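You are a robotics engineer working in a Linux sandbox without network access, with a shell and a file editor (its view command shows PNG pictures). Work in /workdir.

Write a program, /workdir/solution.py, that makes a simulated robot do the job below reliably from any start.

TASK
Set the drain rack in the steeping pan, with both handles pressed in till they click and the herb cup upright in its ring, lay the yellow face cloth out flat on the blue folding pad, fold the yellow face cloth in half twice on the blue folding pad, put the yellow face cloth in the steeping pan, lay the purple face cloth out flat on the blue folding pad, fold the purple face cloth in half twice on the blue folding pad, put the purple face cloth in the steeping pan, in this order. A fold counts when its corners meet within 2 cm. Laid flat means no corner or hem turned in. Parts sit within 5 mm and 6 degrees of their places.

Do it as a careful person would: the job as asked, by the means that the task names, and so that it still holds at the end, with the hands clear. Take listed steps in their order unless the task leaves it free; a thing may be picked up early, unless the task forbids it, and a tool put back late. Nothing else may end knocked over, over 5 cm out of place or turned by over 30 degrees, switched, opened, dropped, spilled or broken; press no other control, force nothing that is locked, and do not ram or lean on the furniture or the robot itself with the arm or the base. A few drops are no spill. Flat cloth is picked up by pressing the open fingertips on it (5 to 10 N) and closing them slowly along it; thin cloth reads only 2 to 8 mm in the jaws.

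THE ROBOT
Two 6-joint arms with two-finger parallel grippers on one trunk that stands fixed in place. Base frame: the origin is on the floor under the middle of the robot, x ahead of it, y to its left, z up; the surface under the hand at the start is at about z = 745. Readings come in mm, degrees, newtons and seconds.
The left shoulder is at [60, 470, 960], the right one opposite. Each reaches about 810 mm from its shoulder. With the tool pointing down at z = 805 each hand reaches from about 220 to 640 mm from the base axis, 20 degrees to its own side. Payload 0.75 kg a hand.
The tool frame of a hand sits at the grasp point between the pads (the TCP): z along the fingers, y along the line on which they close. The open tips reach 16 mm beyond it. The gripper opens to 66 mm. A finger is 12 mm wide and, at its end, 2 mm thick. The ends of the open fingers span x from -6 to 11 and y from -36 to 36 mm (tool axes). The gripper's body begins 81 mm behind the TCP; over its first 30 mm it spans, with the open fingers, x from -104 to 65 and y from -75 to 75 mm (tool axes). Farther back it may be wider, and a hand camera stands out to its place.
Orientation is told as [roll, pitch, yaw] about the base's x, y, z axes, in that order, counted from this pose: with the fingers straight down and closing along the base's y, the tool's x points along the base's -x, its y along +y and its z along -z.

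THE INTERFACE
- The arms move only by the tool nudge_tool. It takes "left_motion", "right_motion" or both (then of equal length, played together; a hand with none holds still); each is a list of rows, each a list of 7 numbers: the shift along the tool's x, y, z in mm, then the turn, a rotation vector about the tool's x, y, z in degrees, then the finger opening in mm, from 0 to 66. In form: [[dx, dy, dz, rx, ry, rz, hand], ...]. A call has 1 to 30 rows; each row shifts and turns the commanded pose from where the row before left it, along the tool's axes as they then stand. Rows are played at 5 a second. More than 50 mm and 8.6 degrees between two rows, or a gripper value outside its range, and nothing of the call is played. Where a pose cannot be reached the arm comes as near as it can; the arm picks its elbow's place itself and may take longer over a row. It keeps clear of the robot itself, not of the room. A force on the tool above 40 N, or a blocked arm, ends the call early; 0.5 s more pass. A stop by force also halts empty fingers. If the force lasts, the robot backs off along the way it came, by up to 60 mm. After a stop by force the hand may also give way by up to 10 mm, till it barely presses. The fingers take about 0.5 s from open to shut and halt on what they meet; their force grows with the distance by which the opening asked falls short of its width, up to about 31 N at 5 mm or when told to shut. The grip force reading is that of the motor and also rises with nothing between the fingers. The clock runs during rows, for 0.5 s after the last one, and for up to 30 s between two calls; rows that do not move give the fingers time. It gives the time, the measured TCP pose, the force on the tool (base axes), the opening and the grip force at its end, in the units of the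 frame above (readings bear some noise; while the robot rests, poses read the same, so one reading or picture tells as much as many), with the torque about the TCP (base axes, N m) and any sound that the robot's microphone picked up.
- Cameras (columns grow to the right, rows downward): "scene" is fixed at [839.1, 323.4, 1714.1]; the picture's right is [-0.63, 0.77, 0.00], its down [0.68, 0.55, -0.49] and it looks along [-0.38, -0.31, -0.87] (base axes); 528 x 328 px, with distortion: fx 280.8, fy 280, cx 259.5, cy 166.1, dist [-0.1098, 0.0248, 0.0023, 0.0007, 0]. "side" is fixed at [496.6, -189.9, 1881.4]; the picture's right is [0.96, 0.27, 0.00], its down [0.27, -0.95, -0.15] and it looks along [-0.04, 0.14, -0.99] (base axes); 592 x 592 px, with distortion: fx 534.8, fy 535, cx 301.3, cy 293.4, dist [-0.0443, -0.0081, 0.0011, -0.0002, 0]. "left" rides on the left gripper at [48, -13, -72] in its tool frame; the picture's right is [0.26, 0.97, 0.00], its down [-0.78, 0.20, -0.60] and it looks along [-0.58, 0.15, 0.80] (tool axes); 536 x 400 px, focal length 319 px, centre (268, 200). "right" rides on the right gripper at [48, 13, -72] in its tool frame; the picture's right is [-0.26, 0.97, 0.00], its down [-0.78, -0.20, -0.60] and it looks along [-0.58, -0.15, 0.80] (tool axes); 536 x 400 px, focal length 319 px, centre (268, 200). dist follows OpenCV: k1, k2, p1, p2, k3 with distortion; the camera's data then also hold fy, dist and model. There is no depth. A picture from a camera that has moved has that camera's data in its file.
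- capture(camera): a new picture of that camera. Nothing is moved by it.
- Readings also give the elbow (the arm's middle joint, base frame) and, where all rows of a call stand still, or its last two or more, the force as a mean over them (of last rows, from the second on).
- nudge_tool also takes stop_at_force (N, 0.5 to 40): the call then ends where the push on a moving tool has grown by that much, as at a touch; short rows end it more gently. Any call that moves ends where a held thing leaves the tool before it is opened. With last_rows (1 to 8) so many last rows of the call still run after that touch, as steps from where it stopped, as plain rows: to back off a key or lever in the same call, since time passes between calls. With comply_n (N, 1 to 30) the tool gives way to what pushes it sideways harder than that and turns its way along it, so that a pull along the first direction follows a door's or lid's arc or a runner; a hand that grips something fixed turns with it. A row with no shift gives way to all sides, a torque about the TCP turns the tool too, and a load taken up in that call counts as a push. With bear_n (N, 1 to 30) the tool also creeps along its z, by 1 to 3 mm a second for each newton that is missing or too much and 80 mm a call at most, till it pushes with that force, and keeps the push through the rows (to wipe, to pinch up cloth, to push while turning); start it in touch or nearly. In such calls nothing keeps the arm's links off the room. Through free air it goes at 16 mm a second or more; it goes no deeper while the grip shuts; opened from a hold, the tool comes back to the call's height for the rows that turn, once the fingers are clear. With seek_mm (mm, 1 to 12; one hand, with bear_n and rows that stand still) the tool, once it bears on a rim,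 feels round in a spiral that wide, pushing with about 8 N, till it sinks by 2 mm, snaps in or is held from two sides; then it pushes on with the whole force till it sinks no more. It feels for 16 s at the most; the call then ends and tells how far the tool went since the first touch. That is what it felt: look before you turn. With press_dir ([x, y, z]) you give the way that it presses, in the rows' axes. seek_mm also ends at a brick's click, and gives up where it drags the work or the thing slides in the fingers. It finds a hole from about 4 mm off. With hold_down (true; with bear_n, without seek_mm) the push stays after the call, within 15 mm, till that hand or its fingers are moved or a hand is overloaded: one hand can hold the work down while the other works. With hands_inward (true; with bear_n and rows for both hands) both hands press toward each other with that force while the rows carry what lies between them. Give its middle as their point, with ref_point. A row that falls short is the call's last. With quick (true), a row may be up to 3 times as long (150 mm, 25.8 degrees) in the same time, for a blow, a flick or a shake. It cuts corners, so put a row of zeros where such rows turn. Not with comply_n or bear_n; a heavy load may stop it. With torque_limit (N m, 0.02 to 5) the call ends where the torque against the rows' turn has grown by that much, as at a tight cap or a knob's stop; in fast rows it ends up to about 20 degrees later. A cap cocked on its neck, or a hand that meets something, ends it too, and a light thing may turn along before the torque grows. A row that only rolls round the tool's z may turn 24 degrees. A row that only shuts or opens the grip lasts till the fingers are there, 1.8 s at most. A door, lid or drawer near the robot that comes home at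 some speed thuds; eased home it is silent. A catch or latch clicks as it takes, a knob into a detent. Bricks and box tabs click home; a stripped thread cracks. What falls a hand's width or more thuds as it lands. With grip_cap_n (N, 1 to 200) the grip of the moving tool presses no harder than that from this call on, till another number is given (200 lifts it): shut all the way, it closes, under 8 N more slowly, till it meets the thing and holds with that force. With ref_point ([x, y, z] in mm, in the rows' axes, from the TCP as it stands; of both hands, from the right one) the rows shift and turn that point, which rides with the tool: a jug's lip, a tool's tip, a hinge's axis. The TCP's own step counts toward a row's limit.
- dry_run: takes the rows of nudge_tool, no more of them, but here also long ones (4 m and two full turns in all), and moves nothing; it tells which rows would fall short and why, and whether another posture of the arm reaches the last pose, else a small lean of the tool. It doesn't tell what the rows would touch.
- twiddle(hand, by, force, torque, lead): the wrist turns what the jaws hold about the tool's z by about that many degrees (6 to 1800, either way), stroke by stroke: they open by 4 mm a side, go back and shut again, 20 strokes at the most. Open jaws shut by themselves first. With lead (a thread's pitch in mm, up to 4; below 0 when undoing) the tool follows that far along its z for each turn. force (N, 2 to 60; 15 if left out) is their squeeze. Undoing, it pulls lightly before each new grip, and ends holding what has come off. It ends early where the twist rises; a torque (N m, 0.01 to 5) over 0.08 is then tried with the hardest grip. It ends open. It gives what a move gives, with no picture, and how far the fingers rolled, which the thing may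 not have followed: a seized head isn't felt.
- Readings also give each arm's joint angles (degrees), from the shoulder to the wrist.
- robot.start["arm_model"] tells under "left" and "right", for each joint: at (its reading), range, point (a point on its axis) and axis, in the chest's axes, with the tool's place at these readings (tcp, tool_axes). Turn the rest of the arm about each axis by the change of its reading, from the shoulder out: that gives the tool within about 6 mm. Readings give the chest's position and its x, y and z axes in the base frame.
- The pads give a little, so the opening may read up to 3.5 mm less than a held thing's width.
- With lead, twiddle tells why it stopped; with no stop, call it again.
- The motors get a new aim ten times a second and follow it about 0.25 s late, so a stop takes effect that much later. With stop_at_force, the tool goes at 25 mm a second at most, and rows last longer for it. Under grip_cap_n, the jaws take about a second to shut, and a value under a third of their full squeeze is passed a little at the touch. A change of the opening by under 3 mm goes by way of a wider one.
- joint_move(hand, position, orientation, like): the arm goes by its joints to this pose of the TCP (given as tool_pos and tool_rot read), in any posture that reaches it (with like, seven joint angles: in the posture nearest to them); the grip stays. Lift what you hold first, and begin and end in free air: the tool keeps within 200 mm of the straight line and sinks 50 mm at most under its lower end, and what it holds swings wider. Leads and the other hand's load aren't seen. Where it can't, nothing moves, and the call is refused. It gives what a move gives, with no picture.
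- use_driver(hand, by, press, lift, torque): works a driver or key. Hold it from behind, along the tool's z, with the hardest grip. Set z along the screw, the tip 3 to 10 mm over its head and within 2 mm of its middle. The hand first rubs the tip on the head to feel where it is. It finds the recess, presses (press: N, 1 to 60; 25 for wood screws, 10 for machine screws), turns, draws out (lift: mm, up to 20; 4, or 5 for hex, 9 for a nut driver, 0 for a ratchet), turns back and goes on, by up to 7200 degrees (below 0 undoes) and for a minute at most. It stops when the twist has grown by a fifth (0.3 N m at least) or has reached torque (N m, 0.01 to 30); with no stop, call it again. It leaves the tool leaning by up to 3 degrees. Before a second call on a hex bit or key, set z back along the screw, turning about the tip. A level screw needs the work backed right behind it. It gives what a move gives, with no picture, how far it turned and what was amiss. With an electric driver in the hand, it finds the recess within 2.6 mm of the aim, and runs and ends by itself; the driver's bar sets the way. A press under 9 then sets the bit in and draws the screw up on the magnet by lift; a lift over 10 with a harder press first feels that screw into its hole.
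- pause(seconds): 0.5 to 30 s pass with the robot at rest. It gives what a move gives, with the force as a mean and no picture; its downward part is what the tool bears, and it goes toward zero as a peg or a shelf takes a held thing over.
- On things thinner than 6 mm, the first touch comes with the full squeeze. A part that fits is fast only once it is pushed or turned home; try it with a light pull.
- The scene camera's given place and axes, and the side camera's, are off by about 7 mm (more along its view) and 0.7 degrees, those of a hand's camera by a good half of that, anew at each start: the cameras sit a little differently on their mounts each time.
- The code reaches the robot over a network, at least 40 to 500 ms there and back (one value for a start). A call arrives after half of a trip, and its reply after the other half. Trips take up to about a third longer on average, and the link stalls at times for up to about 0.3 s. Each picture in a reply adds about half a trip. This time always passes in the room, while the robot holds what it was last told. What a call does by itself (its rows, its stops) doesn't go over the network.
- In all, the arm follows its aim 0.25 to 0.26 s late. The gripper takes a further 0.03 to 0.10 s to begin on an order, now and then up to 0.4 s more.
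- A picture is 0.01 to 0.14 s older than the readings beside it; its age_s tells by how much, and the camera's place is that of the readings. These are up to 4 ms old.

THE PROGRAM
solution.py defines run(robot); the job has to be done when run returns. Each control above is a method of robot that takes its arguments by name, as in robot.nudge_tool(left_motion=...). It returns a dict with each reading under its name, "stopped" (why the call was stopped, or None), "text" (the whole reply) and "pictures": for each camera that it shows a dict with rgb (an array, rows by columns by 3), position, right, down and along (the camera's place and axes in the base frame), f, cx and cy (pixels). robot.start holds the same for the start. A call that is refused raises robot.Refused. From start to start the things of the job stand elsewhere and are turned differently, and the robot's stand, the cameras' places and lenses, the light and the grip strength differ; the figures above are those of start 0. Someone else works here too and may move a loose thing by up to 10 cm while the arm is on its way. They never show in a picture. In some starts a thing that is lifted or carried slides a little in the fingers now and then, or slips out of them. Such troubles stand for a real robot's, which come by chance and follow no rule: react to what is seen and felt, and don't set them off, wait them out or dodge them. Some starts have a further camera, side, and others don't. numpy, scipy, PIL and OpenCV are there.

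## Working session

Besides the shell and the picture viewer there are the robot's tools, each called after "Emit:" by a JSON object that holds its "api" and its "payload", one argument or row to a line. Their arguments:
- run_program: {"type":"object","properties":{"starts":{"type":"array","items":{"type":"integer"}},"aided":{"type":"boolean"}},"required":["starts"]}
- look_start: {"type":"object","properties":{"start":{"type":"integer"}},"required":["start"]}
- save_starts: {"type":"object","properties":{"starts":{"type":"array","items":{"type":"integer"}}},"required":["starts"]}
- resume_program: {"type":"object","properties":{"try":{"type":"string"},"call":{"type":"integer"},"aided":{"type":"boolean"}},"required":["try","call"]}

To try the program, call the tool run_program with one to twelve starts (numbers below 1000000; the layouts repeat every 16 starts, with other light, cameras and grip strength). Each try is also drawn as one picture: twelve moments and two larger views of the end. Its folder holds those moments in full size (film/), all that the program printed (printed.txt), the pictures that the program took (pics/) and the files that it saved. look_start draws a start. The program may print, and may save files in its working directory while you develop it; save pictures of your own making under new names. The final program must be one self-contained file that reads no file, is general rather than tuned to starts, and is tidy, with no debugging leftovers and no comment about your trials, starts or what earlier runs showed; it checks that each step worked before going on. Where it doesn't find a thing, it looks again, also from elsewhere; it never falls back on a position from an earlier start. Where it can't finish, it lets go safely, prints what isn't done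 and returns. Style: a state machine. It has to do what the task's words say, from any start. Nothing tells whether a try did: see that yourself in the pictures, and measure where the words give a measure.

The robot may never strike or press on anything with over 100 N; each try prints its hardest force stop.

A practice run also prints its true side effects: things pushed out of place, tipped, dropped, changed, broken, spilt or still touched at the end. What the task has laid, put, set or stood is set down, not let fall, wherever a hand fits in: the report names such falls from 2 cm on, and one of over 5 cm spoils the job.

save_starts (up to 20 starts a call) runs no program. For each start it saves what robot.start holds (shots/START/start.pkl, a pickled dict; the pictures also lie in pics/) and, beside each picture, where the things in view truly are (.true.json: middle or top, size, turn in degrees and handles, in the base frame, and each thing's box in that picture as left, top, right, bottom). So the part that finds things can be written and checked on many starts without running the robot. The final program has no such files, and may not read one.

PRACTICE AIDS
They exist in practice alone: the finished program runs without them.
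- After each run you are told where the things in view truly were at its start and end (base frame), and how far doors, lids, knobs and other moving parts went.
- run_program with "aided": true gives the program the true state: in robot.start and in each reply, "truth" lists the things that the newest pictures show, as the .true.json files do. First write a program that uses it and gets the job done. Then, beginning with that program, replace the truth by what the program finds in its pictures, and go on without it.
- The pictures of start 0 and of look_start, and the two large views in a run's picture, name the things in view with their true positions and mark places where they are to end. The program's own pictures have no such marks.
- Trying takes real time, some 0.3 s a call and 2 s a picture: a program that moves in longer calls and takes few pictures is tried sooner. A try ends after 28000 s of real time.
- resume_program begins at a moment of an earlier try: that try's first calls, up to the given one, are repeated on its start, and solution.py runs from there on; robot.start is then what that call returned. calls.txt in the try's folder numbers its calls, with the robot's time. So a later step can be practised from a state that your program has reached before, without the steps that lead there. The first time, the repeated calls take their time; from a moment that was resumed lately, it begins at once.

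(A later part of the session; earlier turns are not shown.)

```bash
cd /workdir && cat src/60_assembly.py
```

```text
# ---------------------------------------------------------------- the rack, its handles and the cup

PIN_LENGTH, RING_DEPTH = 18.0, 12.0
SEATED_TOP = UP * (HANDLE_LENGTH - PIN_LENGTH)
KNOB_MIDDLE = UP * -9.0
CARRY_Z = 852.0
PECKS = np.array([(0, 0), (0, 0), (0, 2), (0, -2), (2.5, 0), (-2.5, 0), (2.5, 2.5), (-2.5, -2.5), (2.5, -2.5), (-2.5, 2.5),
                  (5, 0), (-5, 0)]) @ np.eye(2, 3)
DIP = ((9, 4, -5, -10, 52), (9, 4, -5, -10, 31), (9, 4, 2, -10, 30), (9, 2, 1.5, -8, 18), (9, 0, 0, 3, 12),
       (3, 0, 0, 2, 6), (0, 0, 0, 0, -3))
SURVEY_POINTS = ((330, -500), (330, -330), (350, -170), (370, 0), (520, -200), (520, -500))


class Setback(Exception):
    """A step did not work; the state machine looks again and retries."""


class Part:
    """What the hand needs to know of an upright round part."""

    def __init__(self, name, field, profiles, length, width, depth, press):
        self.name, self.field, self.profiles = name, field, profiles
        self.length, self.width, self.depth, self.press = length, width, depth, press

    def fit(self, pictures, top, reach):
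        """The place of its top when it stands upright near a place, and how clearly it shows."""
        pose, score = fit_round([(picture, WORLD) for picture in pictures], self.field, self.profiles[:1],
                                Pose(top, np.eye(3)), (*reach, 0, 0))
        return pose.p, score

    def in_hand(self, pictures, held):
        """Its pose in the hand: the one given, unless the pictures show that it has slid or swung."""
        views = [(picture, picture.tool) for picture in pictures]
        same = fit_round(views, self.field, self.profiles, held, (1.5, 1, 1.5, 1.5, 2))[1]
        other, score = fit_round(views, self.field, self.profiles, held, (8, 1.5, 10, 2, 45))
        return other if score > 1.15 * same + 0.02 else held


HANDLE = Part("handle", blackness, (KNOB, *SHANK), HANDLE_LENGTH, 28.0, PIN_LENGTH, 18.0)
HERB_CUP = Part("herb cup", greenness, (CUP,), CUP_HEIGHT, 36.0, RING_DEPTH, 2.0)


class Assembly:
    """Sets the rack in the pan and fits its parts, all with the right hand."""

    def __init__(self, body, rack):
        self.body, self.hand = body, body.right
        self.rack, self.pan, self.cup, self.knobs = rack, None, None, []
        self.seated, self.in_pan, self.cup_in = [False, False], False, False
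        self.ring_votes, self.decoys, self.taken_at = [], [], None

    def accept_rack(self, picture, seen):
        self.rack = turned_like(seen, self.rack)
        self.ring_votes.append([ring_relief(picture, pose) for pose in (self.rack, self.rack @ HALF_TURN)])

    def see_rack(self, picture, trust=5.0):
        seen = locate_rack(picture, self.rack.p[2], self.rack, trust)
        if seen is not None:
            self.accept_rack(picture, seen)
        return seen is not None

    def rack_stays(self, picture):
        """False if the holes that a near picture shows are not where the rack was seen."""
        seen = locate_rack(picture, self.rack.p[2], self.rack, 1000)
        return seen is None or racks_apart(seen, self.rack).min() < 5

    def find_rack(self, pictures):
        """Take pictures till one shows the rack where it was seen before, for a part of it alone can mislead."""
        known = [self.rack]
        for picture in pictures:
            seen = locate_rack(picture, self.rack.p[2], known[-1])
            if seen is None:
                continue
            if any(racks_apart(seen, pose).max() < 7 for pose in known):
                self.accept_rack(picture, seen)
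                return picture
            known.append(seen)
        raise Setback("the rack was not found again")

    def ring(self):
        here, there = np.nanmedian(np.vstack([self.ring_votes, np.zeros(2)]), 0)
        return (self.rack if here > there else self.rack @ HALF_TURN).apply(RING)

    def seat_of(self, index):
        return self.rack.apply(SOCKETS[index] + SEATED_TOP)

    def cup_seat(self):
        return self.ring() + UP * (CUP_HEIGHT - RING_DEPTH)

    def sits_in_pan(self):
        return norm((self.rack.p - self.pan.p)[:2]) < 12 and self.rack.p[2] < PAD_Z + 4 and self.rack.R[2, 2] > 0.9994

    def posts(self, *but):
        """Everything that stands up from the bench, except at the places given."""
        posts = [(*top, 14) for top in self.knobs + [self.seat_of(i) for i in (0, 1) if self.seated[i]]]
        posts += [(*self.rack.apply(socket), 11) for socket in SOCKETS]
        posts += [(*self.cup, 18)] if self.cup is not None else []
        posts = [post for post in posts if all(norm(post[:2] - place[:2]) > 15 for place in but)]
        return posts + [(*point, 5) for point in self.pan.apply(rectangle(RIM_INNER + 4, RIM_Z - PAD_Z, 8)[0])]

    def view(self, point, distance=340.0, lean=-10.0, twist=0.0):
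        hand = self.hand
        if hand.pose.p[2] < 900:
            self.body.go(hand, hand.pose.shifted(UP * (910 - hand.pose.p[2])), ease=False)
        self.body.go(hand, hand.viewpoint(point, distance, lean, 0, twist), speed=200, spin=36)
        return self.body.look(hand)

    def views_of_rack(self, nearest=300.0):
        return (self.view(self.rack.p, nearest + more, -10, twist) for more, twist in ((0, 0), (80, 25), (80, -25), (140, 0)))

    def survey(self, shift=vec(0, 0)):
        """Look over the bench for the rack, the pan, the cup and the loose handles."""
        pictures = [self.view(vec(*(shift + point), 790)) for point in SURVEY_POINTS]
        self.find_rack(itertools.chain(sorted(pictures, key=lambda picture: norm(picture.tool.p - self.rack.p)), self.views_of_rack()))
        pan, clearness = spot_pan(pictures)
        if clearness < 0.25:
            raise Setback("the pan was not seen")
        self.pan = fit_pan(pictures, pan)[0]
        (cup, score), = spot_uprights(pictures, greenness, 18, 797, 1)
        self.cup = vec(*cup[:2], TABLE_Z + CUP_HEIGHT) if score > 0.35 else None
        self.knobs = [level(place, TABLE_Z + HANDLE_LENGTH + 2) for place, score in spot_uprights(pictures, blackness, 14, 805, 8)
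                      if score > 0.5 and (np.abs(self.rack.inverse().apply(place)[:2]) > RACK_HALF).any()
                      and all(norm((place - decoy)[:2]) > 10 for decoy in self.decoys[-3:])]
        self.knobs = sorted(self.knobs, key=lambda top: top[0] < 272)[:self.seated.count(False)]

    def take(self, part, top, target):
        """Pick a part up for a place; gives its top's pose in the hand, and the azimuth for that place."""
        body, hand, opening = self.body, self.hand, part.width + 22
        posts = self.posts(top, target)
        pictures = [self.view(top, 210, -18)]
        rough, (top, score) = top, part.fit(pictures, top, (12, 12, 0))
        if score < 0.25:
            self.decoys.append(rough)
            raise Setback(f"the {part.name} is no longer where it was seen")
        lean, take, put = plan_transfer(hand, top + KNOB_MIDDLE, target + KNOB_MIDDLE, opening, posts)
        R = tilted(take, lean)
        body.go(hand, gripping(top + UP * 60, R), gripping(top + UP * 28, R), opening=opening, speed=130)
        for stage in range(2):
            pictures.append(body.look(hand))
            top = part.fit(pictures, top, (3, 3, 3.5 - stage))[0]
            if part.fit(pictures[-1:], top, (1, 1, 0))[1] < 0.2:
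                self.decoys.append(rough)
                raise Setback(f"the {part.name} was moved")
            if stage == 0:
                body.go(hand, gripping(top + KNOB_MIDDLE, R), speed=60)
                body.settle({hand: gripping(top + KNOB_MIDDLE, R)})
        body.grip([hand], 0, 1.0)
        if abs(hand.opening - part.width + 1.5) > 4:
            raise Setback(f"the {part.name} was missed")
        self.taken_at = hand.pose
        held = hand.pose.inverse() @ Pose(top, turn(UP * take))
        held.p[1] = 0
        return held, put

    def carry(self, part, *poses, **options):
        """Move with a part in the hand; a stop by force is tried once more, since a stretched arm reads its own friction."""
        stopped = self.body.go(self.hand, *poses, **options)
        if stopped and self.hand.opening > part.width - 7 and "left the tool" not in stopped:
            ahead = int(np.argmin([norm(pose.p - self.hand.pose.p) for pose in poses]))
            stopped = self.body.go(self.hand, *poses[ahead:], **dict(options, speed=50, spin=14))
        if stopped or self.hand.opening < part.width - 7:
            raise Setback(f"the {part.name} slipped or met something")

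    def let_go(self):
        """After a setback: put back what the hand still holds, open, and rise."""
        body, hand = self.body, self.hand
        if self.taken_at is not None:
            body.grip([hand], 0, 0.4)
            if hand.opening > 15:
                high = max(hand.pose.p[2], self.taken_at.p[2] + 85)
                body.go(hand, *[Pose(vec(*pose.p[:2], high), pose.R) for pose in (hand.pose, self.taken_at)], speed=100)
                body.go(hand, self.taken_at, speed=50, free=False)
        self.release(max(hand.opening, 28))

    def release(self, width):
        self.taken_at = None
        self.body.grip([self.hand], width + 20, 0.6)
        self.body.go(self.hand, self.hand.pose.shifted(UP * 60), speed=100)

    def insert(self, part, held, azimuth, mouth):
        """Set the foot of the part in the hand into an opening of the rack."""
        body, hand = self.body, self.hand

        def over(height, aside=np.zeros(3)):
            upright = Pose(mouth() + UP * (part.length + height), turn(UP * azimuth))
            return upright.shifted(upright.R @ aside) @ held.inverse()

        def sunk():
            return over(0).p[2] - hand.pose.p[2]

        def lookouts():
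            for distance, twist in ((330, 0), (400, 20), (400, -20), (450, 0)):
                R = turn(UP * twist) @ over(0).R
                point = self.rack.p - R @ (hand.mount.p + distance * unit(TIP_MIDDLE - hand.mount.p))
                point[2] = max(point[2], over(CARRY_Z - mouth()[2]).p[2])
                self.carry(part, Pose(level(hand.pose.p, point[2]), hand.pose.R), Pose(point, R), speed=130)
                yield body.look(hand)

        def approach():
            picture = self.find_rack(lookouts())
            self.carry(part, over(CARRY_Z - mouth()[2]), over(25), speed=110)
            return [picture, body.look(hand)]

        pictures = approach()
        if not self.rack_stays(pictures[-1]):
            pictures = approach()
        for count, aside in enumerate(PECKS, 1):
            held = part.in_hand(pictures, held)
            body.heard = ""
            self.carry(part, over(8, aside), speed=60, spin=14)
            body.settle({hand: over(8, aside)})
            body.go(hand, over(-10, aside), speed=18, free=False, ease=False)
            if 1.8 < sunk() < 6:
                body.go(hand, *[over(-11, aside + vec(0, side, 0)) for side in (2, -2, 0)], speed=8, free=False, ease=False)
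            if sunk() >= 6 and self.press_home(part, over(-part.depth, aside)):
                body.go(hand, hand.pose, free=False)
                return self.release(part.width)
            self.carry(part, hand.pose.shifted(UP * 20), over(40), speed=60)
            if count % 4 == 2:
                pictures = approach()
            else:
                pictures = [body.look(hand)]
                self.carry(part, over(18), speed=60)
                pictures.append(body.look(hand))
        raise Setback(f"the {part.name} did not go home in its hole")

    def press_home(self, part, home):
        """Push harder and harder till it clicks; the cup has no catch, and only has to reach the plate."""
        for lead in np.arange(min(part.press, 6), part.press + 1, 4):
            self.body.go(self.hand, home.shifted(-UP * lead), speed=25, free=False, ease=False)
            if "snap" in self.body.heard:
                return True
        return part is HERB_CUP and self.hand.pose.p[2] < home.p[2] + 5

    def fit_handle(self):
        if not self.knobs:
            raise Setback("no loose handle was seen")
        index = min((i for i in (0, 1) if not self.seated[i]), key=lambda i: norm(self.seat_of(i) - self.hand.shoulder))
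        self.knobs.sort(key=lambda top: norm(top - self.rack.p))
        self.seat_handle(index, *self.take(HANDLE, self.knobs.pop(0), self.seat_of(index)))

    def seat_handle(self, index, held, azimuth):
        self.insert(HANDLE, held, azimuth, lambda: self.rack.apply(SOCKETS[index]))
        self.seated[index] = True

    def fit_cup(self):
        if self.cup is None:
            raise Setback("the herb cup was not seen")
        self.insert(HERB_CUP, *self.take(HERB_CUP, self.cup, self.cup_seat()), self.ring)
        self.cup, self.cup_in = self.cup_seat(), self.cup_stands()
        if not self.cup_in:
            raise Setback("the herb cup does not stand in its ring")

    def cup_stands(self):
        pictures = [self.view(self.cup_seat(), 300, 0, twist) for twist in (20, -20)]
        (top, score), = spot_uprights(pictures, greenness, 18, self.cup_seat()[2] - 6, 1)
        return score > 0.35 and norm((top - self.cup_seat())[:2]) < 9

    def plan_carry(self, index):
        """A grasp on a seated handle that closes along the rack, in the rack's frame, and the rack's pose in the pan."""
        hand, knob = self.hand, SOCKETS[index] + SEATED_TOP + KNOB_MIDDLE
        posts = self.posts(self.seat_of(index))
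        plans = []
        for home in (self.pan, self.pan @ HALF_TURN):
            for azimuth in (0, 180):
                for skew in (-10, 0, 10):
                    for lean in range(-10, 56, 5):
                        grasp = gripping(knob, tilted(azimuth + skew, lean))
                        score = merit(hand, self.rack @ grasp, 48, posts, 10) + merit(hand, home @ grasp, 48, posts, 90)
                        plans.append((score - 0.25 * abs(lean - 20) - 0.5 * abs(skew), len(plans), grasp, home))
        return max(plans)[2:]

    def set_rack(self):
        """Carry the rack by one handle, and dip it into the pan far corner first."""
        body, hand, index = self.body, self.hand, self.seated.index(True)
        views = [self.view(self.pan.apply(vec(0, along, 40)), 330, -20, twist) for along, twist in ((-50, 20), (50, -20))]
        self.pan, clearness = fit_pan(views, self.pan)
        if clearness < 0.2:
            raise Setback("the pan is no longer where it was seen")
        self.find_rack(itertools.chain([self.view((self.rack.p + self.seat_of(index)) / 2, 300, 0)], self.views_of_rack(340)))
        grasp, home = self.plan_carry(index)
        body.go(hand, (self.rack @ grasp).shifted(UP * 100), (self.rack @ grasp).shifted(UP * 30), opening=48)
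        knob, score = HANDLE.fit([body.look(hand)], self.seat_of(index), (5, 5, 0))
        if score < 0.3:
            raise Setback("the rack was moved")
        self.rack = self.rack.shifted(knob - self.seat_of(index))
        body.go(hand, self.rack @ grasp, speed=60)
        body.settle({hand: self.rack @ grasp})
        body.grip([hand], 0, 1.0)
        self.taken_at, grasp = hand.pose, self.rack.inverse() @ hand.pose
        body.heard = ""
        self.carry(HANDLE, hand.pose.shifted(UP * 25), speed=30, ease=False)
        if "pop" not in body.heard:
            raised = Pose(level(self.rack.p, PAD_Z + 85), turn(UP * bearing(self.rack.R[:, 0])))
            self.carry(HANDLE, raised @ grasp, home.shifted(UP * 85) @ grasp, speed=90, spin=22)
        if "pop" in body.heard:
            self.seated[index], azimuth = False, bearing(np.cross(self.taken_at.R[:, 1], UP))
            self.seat_handle(index, self.taken_at.inverse() @ Pose(self.seat_of(index), turn(UP * azimuth)), azimuth)
            raise Setback("the handle came out of the rack and was pressed in again")
        self.rack = hand.pose @ grasp.inverse()
        knob = self.seat_of(index)
        if self.see_rack(body.look(hand), trust=100) and norm(self.seat_of(index) - knob) < 9:
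            self.rack = self.rack.shifted((knob - self.seat_of(index)) * (0.5, 0.5, 1))
            grasp = self.rack.inverse() @ hand.pose
        far, way = 1 - 2 * index, []
        corner = vec(RACK_HALF[0], far * RACK_HALF[1], 6)
        for pitch, roll, aside, ahead, height in DIP:
            R = turn([-far * pitch, 0, 0]) @ turn([0, roll, 0])
            way.append(home @ Pose(corner + vec(aside, far * ahead, height) - R @ corner, R) @ grasp)
        self.carry(HANDLE, way[0], speed=70, spin=14)
        self.carry(HANDLE, *way[1:], speed=30, spin=7, free=False, ease=False)
        self.rack = hand.pose @ grasp.inverse()
        self.release(HANDLE.width)
        self.find_rack(self.views_of_rack())
        if not self.sits_in_pan():
            raise Setback("the rack does not sit in the pan")
        self.pan, self.in_pan = self.rack, True
```

Emit:
{"api": "run_program", "payload": {
  "starts": [72,73,74,75,76,77,78,79,80,81,82,83],
  "aided": true
}}

```text
start 72: the program ran to its end; ended at 1111 s after 583 calls; force stops 2, the hardest at 47 N; side effects: yellow cloth is still touched; picture: runs/027_start72/film.png
truly, at the start (base frame, mm): drain rack middle [463.0, 12.0, 765.0], turned 60.0 degrees; herb cup middle [293.0, -409.0, 774.0], turned 89.0 degrees; lifting handle middle [401.0, -191.0, 782.0], turned -95.0 degrees; lifting handle middle [306.0, -200.0, 782.0], turned -43.0 degrees; face cloth middle [339.0, 313.0, 770.0], its own corners [[289.0, 364.0, 748.0], [301.0, 255.0, 748.0], [436.0, 289.0, 748.0], [285.0, 394.0, 771.0]], 26% lying open; blue folding pad top [445.0, -45.0, 749.0], turned 90.0 degrees; pan top [495.0, -380.0, 749.0], turned -90.0 degrees; face cloth middle [634.0, 342.0, 767.0], its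 own corners [[657.0, 325.0, 748.0], [570.0, 283.0, 753.0], [753.0, 373.0, 748.0], [680.0, 447.0, 748.0]], 32% lying open; steeping pan middle [495.0, -380.0, 770.0], turned -90.0 degrees
truly, at the end (base frame, mm): drain rack middle [499.0, -380.0, 765.0], turned 90.0 degrees; herb cup middle [614.0, -313.0, 787.0], turned 60.0 degrees; lifting handle middle [379.0, -381.0, 797.0], turned -64.0 degrees; lifting handle middle [619.0, -379.0, 797.0], turned -81.0 degrees; face cloth middle [306.0, -343.0, 866.0], its own corners [[200.0, -341.0, 723.0], [268.0, -342.0, 777.0], [300.0, -384.0, 1042.0], [404.0, -324.0, 839.0]], 17% lying open; blue folding pad top [445.0, -45.0, 749.0], turned 90.0 degrees; pan top [497.0, -380.0, 749.0], turned 90.0 degrees; face cloth middle [404.0, 65.0, 761.0], its own corners [[402.0, 267.0, 757.0], [414.0, 19.0, 752.0], [458.0, -115.0, 752.0], [418.0, 3.0, 751.0]], 37% lying open; steeping pan middle [497.0, -380.0, 770.0], turned -90.0 degrees

start 73: the program ran to its end; ended at 839 s after 451 calls; force stops 0; side effects: none; picture: runs/027_start73/film.png
truly, at the start (base frame, mm): drain rack middle [571.0, 18.0, 765.0], turned 62.0 degrees; herb cup middle [338.0, -388.0, 774.0], turned 169.0 degrees; lifting handle middle [314.0, -289.0, 778.0], turned 95.0 degrees; lifting handle middle [348.0, -80.0, 782.0], turned -83.0 degrees; face cloth middle [391.0, 384.0, 770.0], its own corners [[364.0, 448.0, 748.0], [351.0, 344.0, 748.0], [475.0, 318.0, 749.0], [362.0, 477.0, 775.0]], 25% lying open; blue folding pad top [495.0, 5.0, 749.0], turned 90.0 degrees; pan top [545.0, -330.0, 749.0], turned -90.0 degrees; face cloth middle [653.0, 368.0, 765.0], its own corners [[678.0, 359.0, 748.0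], [592.0, 303.0, 763.0], [766.0, 412.0, 748.0], [663.0, 517.0, 748.0]], 37% lying open; steeping pan middle [545.0, -330.0, 770.0], turned -90.0 degrees
truly, at the end (base frame, mm): drain rack middle [548.0, -331.0, 765.0], turned 90.0 degrees; herb cup middle [663.0, -264.0, 787.0], turned 109.0 degrees; lifting handle middle [668.0, -330.0, 797.0], turned 33.0 degrees; lifting handle middle [428.0, -331.0, 797.0], turned -25.0 degrees; face cloth middle [531.0, -323.0, 769.0], its own corners [[474.0, -396.0, 761.0], [479.0, -402.0, 765.0], [479.0, -403.0, 771.0], [472.0, -388.0, 778.0]], 26% lying open; blue folding pad top [495.0, 5.0, 749.0], turned 90.0 degrees; face cloth middle [535.0, -311.0, 791.0], its own corners [[479.0, -391.0, 785.0], [435.0, -274.0, 785.0], [467.0, -375.0, 797.0], [471.0, -393.0, 792.0]], 31% lying open; steeping pan middle [546.0, -330.0, 770.0], turned -90.0 degrees

start 74: the program ran to its end; ended at 1048 s after 587 calls; force stops 3, the hardest at 49 N; side effects: none; picture: runs/027_start74/film.png
truly, at the start (base frame, mm): drain rack middle [490.0, 86.0, 765.0], turned -64.0 degrees; herb cup middle [290.0, -399.0, 774.0], turned -92.0 degrees; lifting handle middle [418.0, -123.0, 782.0], turned 97.0 degrees; lifting handle middle [276.0, -318.0, 778.0], turned 0.0 degrees; face cloth middle [334.0, 428.0, 767.0], its own corners [[317.0, 503.0, 748.0], [275.0, 410.0, 748.0], [411.0, 364.0, 748.0], [375.0, 509.0, 774.0]], 27% lying open; blue folding pad top [445.0, 55.0, 749.0], turned 90.0 degrees; pan top [495.0, -280.0, 749.0], turned -90.0 degrees; face cloth middle [527.0, 419.0, 765.0], its own corners [[560.0, 419.0, 750.0], [487.0, 339.0, 748.0], [606.0, 483.0, 791.0], [517.0, 560.0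, 752.0]], 30% lying open; steeping pan middle [495.0, -280.0, 770.0], turned -90.0 degrees
truly, at the end (base frame, mm): drain rack middle [497.0, -282.0, 765.0], turned -89.0 degrees; herb cup middle [381.0, -350.0, 787.0], turned -119.0 degrees; lifting handle middle [377.0, -283.0, 797.0], turned 54.0 degrees; lifting handle middle [617.0, -281.0, 797.0], turned -45.0 degrees; face cloth middle [428.0, -160.0, 776.0], its own corners [[382.0, 12.0, 752.0], [439.0, -167.0, 797.0], [435.0, -315.0, 787.0], [433.0, -154.0, 748.0]], 46% lying open; blue folding pad top [445.0, 55.0, 749.0], turned 90.0 degrees; pan top [495.0, -281.0, 749.0], turned -90.0 degrees; face cloth middle [348.0, 67.0, 757.0], its own corners [[283.0, 197.0, 763.0], [280.0, -78.0, 752.0], [293.0, -68.0, 752.0], [289.0, 207.0, 758.0]], 50% lying open; steeping pan middle [495.0, -281.0, 770.0], turned -90.0 degrees

start 75: the program ran to its end; ended at 724 s after 419 calls; force stops 2, the hardest at 55 N; side effects: none; picture: runs/027_start75/film.png
truly, at the start (base frame, mm): drain rack middle [531.0, 6.0, 765.0], turned -77.0 degrees; herb cup middle [291.0, -415.0, 774.0], turned -80.0 degrees; lifting handle middle [300.0, -499.0, 778.0], turned -178.0 degrees; lifting handle middle [310.0, -92.0, 782.0], turned 87.0 degrees; face cloth middle [366.0, 316.0, 768.0], its own corners [[355.0, 387.0, 748.0], [311.0, 295.0, 748.0], [446.0, 229.0, 748.0], [363.0, 413.0, 760.0]], 26% lying open; blue folding pad top [445.0, 5.0, 749.0], turned 90.0 degrees; pan top [495.0, -330.0, 749.0], turned -90.0 degrees; face cloth middle [570.0, 427.0, 762.0], its own corners [[590.0, 400.0, 748.0], [517.0, 340.0, 769.0], [690.0, 421.0, 748.0], [605.0, 543.0, 748.0]],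 41% lying open; steeping pan middle [495.0, -330.0, 770.0], turned -90.0 degrees
truly, at the end (base frame, mm): drain rack middle [499.0, -328.0, 765.0], turned -90.0 degrees; herb cup middle [383.0, -394.0, 787.0], turned -21.0 degrees; lifting handle middle [619.0, -328.0, 797.0], turned 173.0 degrees; lifting handle middle [379.0, -328.0, 797.0], turned 69.0 degrees; face cloth middle [480.0, -325.0, 771.0], its own corners [[427.0, -405.0, 774.0], [426.0, -400.0, 768.0], [431.0, -394.0, 761.0], [416.0, -387.0, 777.0]], 26% lying open; blue folding pad top [445.0, 5.0, 749.0], turned 90.0 degrees; face cloth middle [480.0, -315.0, 794.0], its own corners [[387.0, -321.0, 784.0], [419.0, -392.0, 790.0], [425.0, -394.0, 793.0], [418.0, -374.0, 793.0]], 30% lying open; steeping pan middle [497.0, -330.0, 770.0], turned -90.0 degrees

start 76: the program ran to its end; ended at 1006 s after 502 calls; force stops 3, the hardest at 46 N; side effects: none; picture: runs/027_start76/film.png
truly, at the start (base frame, mm): drain rack middle [432.0, 72.0, 765.0], turned 105.0 degrees; herb cup middle [296.0, -360.0, 774.0], turned -133.0 degrees; lifting handle middle [407.0, -106.0, 782.0], turned -128.0 degrees; lifting handle middle [312.0, -290.0, 778.0], turned -147.0 degrees; face cloth middle [351.0, 424.0, 768.0], its own corners [[304.0, 478.0, 748.0], [333.0, 374.0, 748.0], [439.0, 377.0, 748.0], [343.0, 536.0, 756.0]], 26% lying open; blue folding pad top [445.0, 55.0, 749.0], turned 90.0 degrees; pan top [495.0, -280.0, 749.0], turned -90.0 degrees; face cloth middle [590.0, 448.0, 765.0], its own corners [[619.0, 444.0, 748.0], [532.0, 375.0, 750.0], [705.0, 493.0, 748.0], [597.0, 592.0, 748.0]], 34% lying open
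truly, at the end (base frame, mm): drain rack middle [498.0, -281.0, 765.0], turned 90.0 degrees; herb cup middle [614.0, -215.0, 787.0], turned -75.0 degrees; lifting handle middle [378.0, -281.0, 797.0], turned -126.0 degrees; lifting handle middle [618.0, -281.0, 797.0], turned -144.0 degrees; face cloth middle [478.0, -270.0, 769.0], its own corners [[422.0, -336.0, 761.0], [425.0, -341.0, 766.0], [425.0, -352.0, 771.0], [420.0, -339.0, 780.0]], 27% lying open; blue folding pad top [445.0, 55.0, 749.0], turned 90.0 degrees; face cloth middle [481.0, -258.0, 791.0], its own corners [[381.0, -254.0, 786.0], [434.0, -353.0, 784.0], [432.0, -344.0, 790.0], [420.0, -325.0, 795.0]], 31% lying open; steeping pan middle [497.0, -280.0, 770.0], turned -90.0 degrees

start 77: the program ran to its end; ended at 910 s after 533 calls; force stops 0; side effects: none; picture: runs/027_start77/film.png
truly, at the start (base frame, mm): drain rack middle [499.0, -21.0, 765.0], turned -58.0 degrees; herb cup middle [297.0, -490.0, 774.0], turned -50.0 degrees; lifting handle middle [291.0, -430.0, 778.0], turned 173.0 degrees; lifting handle middle [296.0, -230.0, 782.0], turned -176.0 degrees; face cloth middle [368.0, 309.0, 769.0], its own corners [[355.0, 379.0, 748.0], [298.0, 300.0, 754.0], [441.0, 213.0, 748.0], [344.0, 397.0, 769.0]], 24% lying open; blue folding pad top [445.0, -45.0, 749.0], turned 90.0 degrees; pan top [495.0, -380.0, 749.0], turned -90.0 degrees; face cloth middle [620.0, 349.0, 767.0], its own corners [[650.0, 351.0, 748.0], [591.0, 257.0, 755.0], [615.0, 442.0, 778.0], [594.0, 486.0, 752.0]], 27% lying open; steeping pan middle [495.0, -380.0, 770.0], turned -90.0 degrees
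truly, at the end (base frame, mm): drain rack middle [499.0, -379.0, 765.0], turned -90.0 degrees; herb cup middle [383.0, -446.0, 787.0], turned -32.0 degrees; lifting handle middle [619.0, -379.0, 797.0], turned 122.0 degrees; lifting handle middle [379.0, -380.0, 797.0], turned 157.0 degrees; face cloth middle [476.0, -354.0, 770.0], its own corners [[432.0, -432.0, 767.0], [419.0, -429.0, 770.0], [392.0, -389.0, 761.0], [429.0, -443.0, 761.0]], 30% lying open; blue folding pad top [445.0, -45.0, 749.0], turned 90.0 degrees; face cloth middle [481.0, -357.0, 794.0], its own corners [[426.0, -433.0, 777.0], [383.0, -335.0, 792.0], [421.0, -441.0, 788.0], [429.0, -447.0, 783.0]], 32% lying open; steeping pan middle [497.0, -380.0, 770.0], turned -90.0 degrees

start 78: the program ran to its end; ended at 968 s after 508 calls; force stops 0; side effects: none; picture: runs/027_start78/film.png
truly, at the start (base frame, mm): drain rack middle [467.0, 56.0, 765.0], turned -46.0 degrees; herb cup middle [336.0, -340.0, 774.0], turned 66.0 degrees; lifting handle middle [316.0, -203.0, 778.0], turned -58.0 degrees; lifting handle middle [407.0, -178.0, 782.0], turned -11.0 degrees; face cloth middle [425.0, 333.0, 768.0], its own corners [[389.0, 389.0, 748.0], [380.0, 283.0, 748.0], [521.0, 293.0, 748.0], [357.0, 394.0, 748.0]], 26% lying open; blue folding pad top [495.0, 5.0, 749.0], turned 90.0 degrees; pan top [545.0, -330.0, 749.0], turned -90.0 degrees; face cloth middle [635.0, 369.0, 766.0], its own corners [[656.0, 363.0, 748.0], [571.0, 307.0, 758.0], [752.0, 406.0, 748.0], [654.0, 513.0, 751.0]], 35% lying open
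truly, at the end (base frame, mm): drain rack middle [547.0, -329.0, 765.0], turned -90.0 degrees; herb cup middle [432.0, -395.0, 787.0], turned 101.0 degrees; lifting handle middle [667.0, -328.0, 797.0], turned -121.0 degrees; lifting handle middle [427.0, -329.0, 797.0], turned -82.0 degrees; face cloth middle [530.0, -315.0, 773.0], its own corners [[477.0, -385.0, 773.0], [470.0, -380.0, 773.0], [474.0, -377.0, 761.0], [473.0, -390.0, 769.0]], 26% lying open; blue folding pad top [495.0, 5.0, 749.0], turned 90.0 degrees; face cloth middle [518.0, -295.0, 799.0], its own corners [[480.0, -385.0, 794.0], [452.0, -329.0, 790.0], [475.0, -363.0, 801.0], [473.0, -370.0, 784.0]], 25% lying open; steeping pan middle [546.0, -330.0, 770.0], turned -90.0 degrees

start 79: the program ran to its end; ended at 1063 s after 618 calls; force stops 1, the hardest at 41 N; side effects: none; picture: runs/027_start79/film.png
truly, at the start (base frame, mm): drain rack middle [424.0, 49.0, 765.0], turned 173.0 degrees; herb cup middle [308.0, -393.0, 774.0], turned 81.0 degrees; lifting handle middle [412.0, -147.0, 782.0], turned 129.0 degrees; lifting handle middle [300.0, -280.0, 778.0], turned -45.0 degrees; face cloth middle [418.0, 383.0, 771.0], its own corners [[401.0, 454.0, 748.0], [349.0, 374.0, 750.0], [488.0, 284.0, 748.0], [410.0, 470.0, 791.0]], 24% lying open; blue folding pad top [495.0, 5.0, 749.0], turned 90.0 degrees; pan top [545.0, -330.0, 749.0], turned -90.0 degrees; face cloth middle [651.0, 405.0, 766.0], its own corners [[685.0, 407.0, 748.0], [617.0, 325.0, 749.0], [639.0, 499.0, 776.0], [648.0, 545.0, 751.0]], 26% lying open; steeping pan middle [545.0, -330.0, 770.0], turned -90.0 degrees
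truly, at the end (base frame, mm): drain rack middle [548.0, -327.0, 765.0], turned 90.0 degrees; herb cup middle [665.0, -261.0, 787.0], turned 20.0 degrees; lifting handle middle [428.0, -327.0, 797.0], turned 53.0 degrees; lifting handle middle [668.0, -327.0, 797.0], turned -111.0 degrees; face cloth middle [521.0, -307.0, 771.0], its own corners [[474.0, -399.0, 761.0], [431.0, -311.0, 761.0], [467.0, -378.0, 774.0], [477.0, -396.0, 768.0]], 31% lying open; blue folding pad top [495.0, 5.0, 749.0], turned 90.0 degrees; pan top [546.0, -329.0, 749.0], turned 90.0 degrees; face cloth middle [373.0, -36.0, 761.0], its own corners [[301.0, -87.0, 768.0], [301.0, -91.0, 750.0], [300.0, -104.0, 756.0], [305.0, -103.0, 767.0]], 27% lying open; steeping pan middle [546.0, -329.0, 770.0], turned -90.0 degrees

start 80: the program ran to its end; ended at 1141 s after 660 calls; force stops 1, the hardest at 40 N; side effects: none; picture: runs/027_start80/film.png
truly, at the start (base frame, mm): drain rack middle [526.0, 46.0, 765.0], turned -60.0 degrees; herb cup middle [312.0, -481.0, 774.0], turned 107.0 degrees; lifting handle middle [356.0, -207.0, 778.0], turned 152.0 degrees; lifting handle middle [312.0, -378.0, 778.0], turned 94.0 degrees; face cloth middle [409.0, 358.0, 769.0], its own corners [[385.0, 430.0, 748.0], [337.0, 342.0, 749.0], [484.0, 290.0, 748.0], [389.0, 449.0, 789.0]], 25% lying open; blue folding pad top [495.0, 5.0, 749.0], turned 90.0 degrees; pan top [545.0, -330.0, 749.0], turned -90.0 degrees; face cloth middle [676.0, 386.0, 767.0], its own corners [[699.0, 387.0, 748.0], [670.0, 303.0, 784.0], [753.0, 466.0, 748.0], [652.0, 498.0, 748.0]], 33% lying open; steeping pan middle [545.0, -330.0, 770.0], turned -90.0 degrees
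truly, at the end (base frame, mm): drain rack middle [548.0, -329.0, 765.0], turned -90.0 degrees; herb cup middle [432.0, -395.0, 787.0], turned 129.0 degrees; lifting handle middle [428.0, -329.0, 797.0], turned 162.0 degrees; lifting handle middle [668.0, -329.0, 797.0], turned 127.0 degrees; face cloth middle [525.0, -314.0, 772.0], its own corners [[469.0, -389.0, 768.0], [465.0, -385.0, 764.0], [429.0, -314.0, 764.0], [460.0, -379.0, 773.0]], 30% lying open; blue folding pad top [495.0, 5.0, 749.0], turned 90.0 degrees; pan top [546.0, -330.0, 749.0], turned -90.0 degrees; face cloth middle [461.0, 34.0, 752.0], its own corners [[591.0, -110.0, 755.0], [322.0, -98.0, 752.0], [329.0, 177.0, 755.0], [601.0, 159.0, 762.0]], 99% lying open; steeping pan middle [546.0, -330.0, 770.0], turned -90.0 degrees

start 81: the program ran to its end; ended at 1085 s after 574 calls; force stops 1, the hardest at 47 N; side effects: none; picture: runs/027_start81/film.png
truly, at the start (base frame, mm): drain rack middle [525.0, -59.0, 765.0], turned 135.0 degrees; herb cup middle [299.0, -431.0, 774.0], turned -85.0 degrees; lifting handle middle [352.0, -553.0, 778.0], turned 76.0 degrees; lifting handle middle [313.0, -21.0, 782.0], turned -112.0 degrees; face cloth middle [333.0, 266.0, 768.0], its own corners [[323.0, 336.0, 748.0], [282.0, 244.0, 748.0], [408.0, 188.0, 748.0], [339.0, 369.0, 763.0]], 25% lying open; blue folding pad top [445.0, -45.0, 749.0], turned 90.0 degrees; pan top [495.0, -380.0, 749.0], turned -90.0 degrees; face cloth middle [550.0, 310.0, 767.0], its own corners [[584.0, 310.0, 749.0], [512.0, 231.0, 748.0], [556.0, 407.0, 777.0], [545.0, 449.0, 751.0]], 26% lying open; steeping pan middle [495.0, -380.0, 770.0], turned -90.0 degrees
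truly, at the end (base frame, mm): drain rack middle [499.0, -380.0, 765.0], turned 90.0 degrees; herb cup middle [614.0, -314.0, 787.0], turned -75.0 degrees; lifting handle middle [619.0, -380.0, 797.0], turned 82.0 degrees; lifting handle middle [379.0, -380.0, 797.0], turned -177.0 degrees; face cloth middle [478.0, -372.0, 772.0], its own corners [[424.0, -428.0, 792.0], [416.0, -436.0, 764.0], [416.0, -441.0, 774.0], [430.0, -447.0, 780.0]], 27% lying open; blue folding pad top [445.0, -45.0, 749.0], turned 90.0 degrees; pan top [497.0, -380.0, 749.0], turned 90.0 degrees; face cloth middle [422.0, -7.0, 752.0], its own corners [[292.0, -153.0, 761.0], [558.0, -130.0, 771.0], [550.0, 141.0, 754.0], [277.0, 117.0, 760.0]], 100% lying open; steeping pan middle [497.0, -380.0, 770.0], turned -90.0 degrees

start 82: the program ran to its end; ended at 1018 s after 571 calls; force stops 2, the hardest at 43 N; side effects: none; picture: runs/027_start82/film.png
truly, at the start (base frame, mm): drain rack middle [459.0, 98.0, 765.0], turned -29.0 degrees; herb cup middle [327.0, -447.0, 774.0], turned -171.0 degrees; lifting handle middle [333.0, -128.0, 782.0], turned 121.0 degrees; lifting handle middle [465.0, -129.0, 782.0], turned 109.0 degrees; face cloth middle [320.0, 406.0, 769.0], its own corners [[282.0, 462.0, 748.0], [261.0, 360.0, 752.0], [402.0, 369.0, 748.0], [250.0, 465.0, 748.0]], 25% lying open; blue folding pad top [445.0, 55.0, 749.0], turned 90.0 degrees; pan top [495.0, -280.0, 749.0], turned -90.0 degrees; face cloth middle [538.0, 433.0, 767.0], its own corners [[571.0, 429.0, 748.0], [490.0, 358.0, 750.0], [550.0, 529.0, 776.0], [559.0, 572.0, 751.0]], 26% lying open; steeping pan middle [495.0, -280.0, 770.0], turned -90.0 degrees
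truly, at the end (base frame, mm): drain rack middle [498.0, -279.0, 765.0], turned -90.0 degrees; herb cup middle [383.0, -345.0, 787.0], turned -173.0 degrees; lifting handle middle [618.0, -279.0, 797.0], turned 58.0 degrees; lifting handle middle [378.0, -279.0, 797.0], turned 21.0 degrees; face cloth middle [480.0, -263.0, 770.0], its own corners [[430.0, -339.0, 773.0], [419.0, -328.0, 776.0], [420.0, -330.0, 761.0], [426.0, -341.0, 769.0]], 27% lying open; blue folding pad top [445.0, 55.0, 749.0], turned 90.0 degrees; face cloth middle [486.0, -263.0, 795.0], its own corners [[419.0, -324.0, 796.0], [413.0, -283.0, 787.0], [429.0, -348.0, 784.0], [425.0, -343.0, 788.0]], 29% lying open; steeping pan middle [496.0, -279.0, 770.0], turned -90.0 degrees

start 83: the program ran to its end; ended at 609 s after 365 calls; force stops 0; side effects: none; picture: runs/027_start83/film.png
truly, at the start (base frame, mm): drain rack middle [528.0, -43.0, 765.0], turned 170.0 degrees; herb cup middle [307.0, -530.0, 774.0], turned -162.0 degrees; lifting handle middle [338.0, -245.0, 782.0], turned 118.0 degrees; lifting handle middle [365.0, -59.0, 782.0], turned 112.0 degrees; face cloth middle [376.0, 252.0, 770.0], its own corners [[358.0, 321.0, 748.0], [312.0, 230.0, 750.0], [461.0, 172.0, 748.0], [334.0, 346.0, 763.0]], 23% lying open; blue folding pad top [445.0, -95.0, 749.0], turned 90.0 degrees; pan top [495.0, -430.0, 749.0], turned -90.0 degrees; face cloth middle [582.0, 292.0, 768.0], its own corners [[616.0, 292.0, 748.0], [555.0, 207.0, 751.0], [561.0, 385.0, 776.0], [568.0, 432.0, 752.0]], 25% lying open; steeping pan middle [495.0, -430.0, 770.0], turned -90.0 degrees
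truly, at the end (base frame, mm): drain rack middle [498.0, -430.0, 765.0], turned 90.0 degrees; herb cup middle [305.0, -526.0, 774.0], turned -152.0 degrees; lifting handle middle [618.0, -430.0, 797.0], turned 84.0 degrees; lifting handle middle [378.0, -430.0, 797.0], turned 13.0 degrees; face cloth middle [376.0, 252.0, 770.0], its own corners [[358.0, 321.0, 748.0], [312.0, 230.0, 750.0], [461.0, 172.0, 748.0], [334.0, 346.0, 763.0]], 23% lying open; blue folding pad top [445.0, -95.0, 749.0], turned 90.0 degrees; pan top [496.0, -430.0, 749.0], turned -90.0 degrees; face cloth middle [582.0, 292.0, 768.0], its own corners [[616.0, 292.0, 748.0], [555.0, 207.0, 751.0], [561.0, 385.0, 776.0], [568.0, 432.0, 752.0]], 25% lying open; steeping pan middle [496.0, -430.0, 770.0], turned -90.0 degrees
```

```bash
cd /workdir && for s in 72 73 74 75 76 77 78 79 80 81 82 83; do echo "== $s: $(grep -c . runs/027_start$s/dev.log)"; grep -E "ASSEMBLED|PRINT|Traceback|Error|TIME UP" runs/027_start$s/dev.log | cut -c1-150 | uniq -c | head -14; done
```

```text
== 72: 174
      6 PRINT FIT_CUP: the rack was not found again
      1 ASSEMBLED 334
      1 TIME UP
      1 PRINT Not done: folding the purple cloth and putting it in the pan
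== 73: 200
      1 PRINT FIT_CUP: the rack was not found again
      1 ASSEMBLED 171
== 74: 317
      1 ASSEMBLED 130
      3 PRINT STOW: the pinch caught no cloth
      1 PRINT The purple cloth is opened again: fold 2 failed
      1 TIME UP
      1 PRINT Not done: folding the purple cloth and putting it in the pan
== 75: 201
      1 ASSEMBLED 131
== 76: 242
      1 ASSEMBLED 136
      1 PRINT LAY_OUT: the pinch caught no cloth
      1 PRINT FOLD_ONCE: the pinch caught no cloth
== 77: 237
      2 PRINT FIT_CUP: the rack was not found again
      1 ASSEMBLED 195
      1 PRINT FOLD_ONCE: the pinch caught no cloth
== 78: 221
      2 PRINT FIT_CUP: the rack was not found again
      1 ASSEMBLED 193
== 79: 286
      3 PRINT FIT_CUP: the rack was not found again
      1 ASSEMBLED 225
      1 PRINT The purple cloth is opened again: fold 2 failed
      1 TIME UP
      1 PRINT Not done: folding the purple cloth and putting it in the pan
== 80: 367
      2 PRINT FIT_CUP: the rack was not found again
      1 PRINT FIT_CUP: the herb cup was not seen
      1 ASSEMBLED 210
      2 PRINT FOLD_ONCE: the pinch caught no cloth
      7 PRINT FOLD_TWICE: the pinch caught one layer only
      1 PRINT The purple cloth is opened again: fold 2 failed
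      1 PRINT FOLD_ONCE: the pinch caught no cloth
      1 TIME UP
      1 PRINT Not done: folding the purple cloth and putting it in the pan
== 81: 326
      1 PRINT FIT_CUP: the herb cup was moved
      1 ASSEMBLED 149
      7 PRINT FOLD_TWICE: the pinch caught one layer only
      1 PRINT The purple cloth is opened again: fold 2 failed
      1 TIME UP
      1 PRINT Not done: folding the purple cloth and putting it in the pan
== 82: 236
      1 PRINT FIT_CUP: the rack was not found again
      1 PRINT FIT_CUP: the herb cup was moved
      2 PRINT FIT_CUP: the rack was not found again
      1 ASSEMBLED 246
== 83: 64
      8 PRINT FIT_CUP: the rack was not found again
      1 PRINT Not done: standing the herb cup in its ring
      1 PRINT Not done: folding the yellow cloth and putting it in the pan
      1 PRINT Not done: folding the purple cloth and putting it in the pan
```

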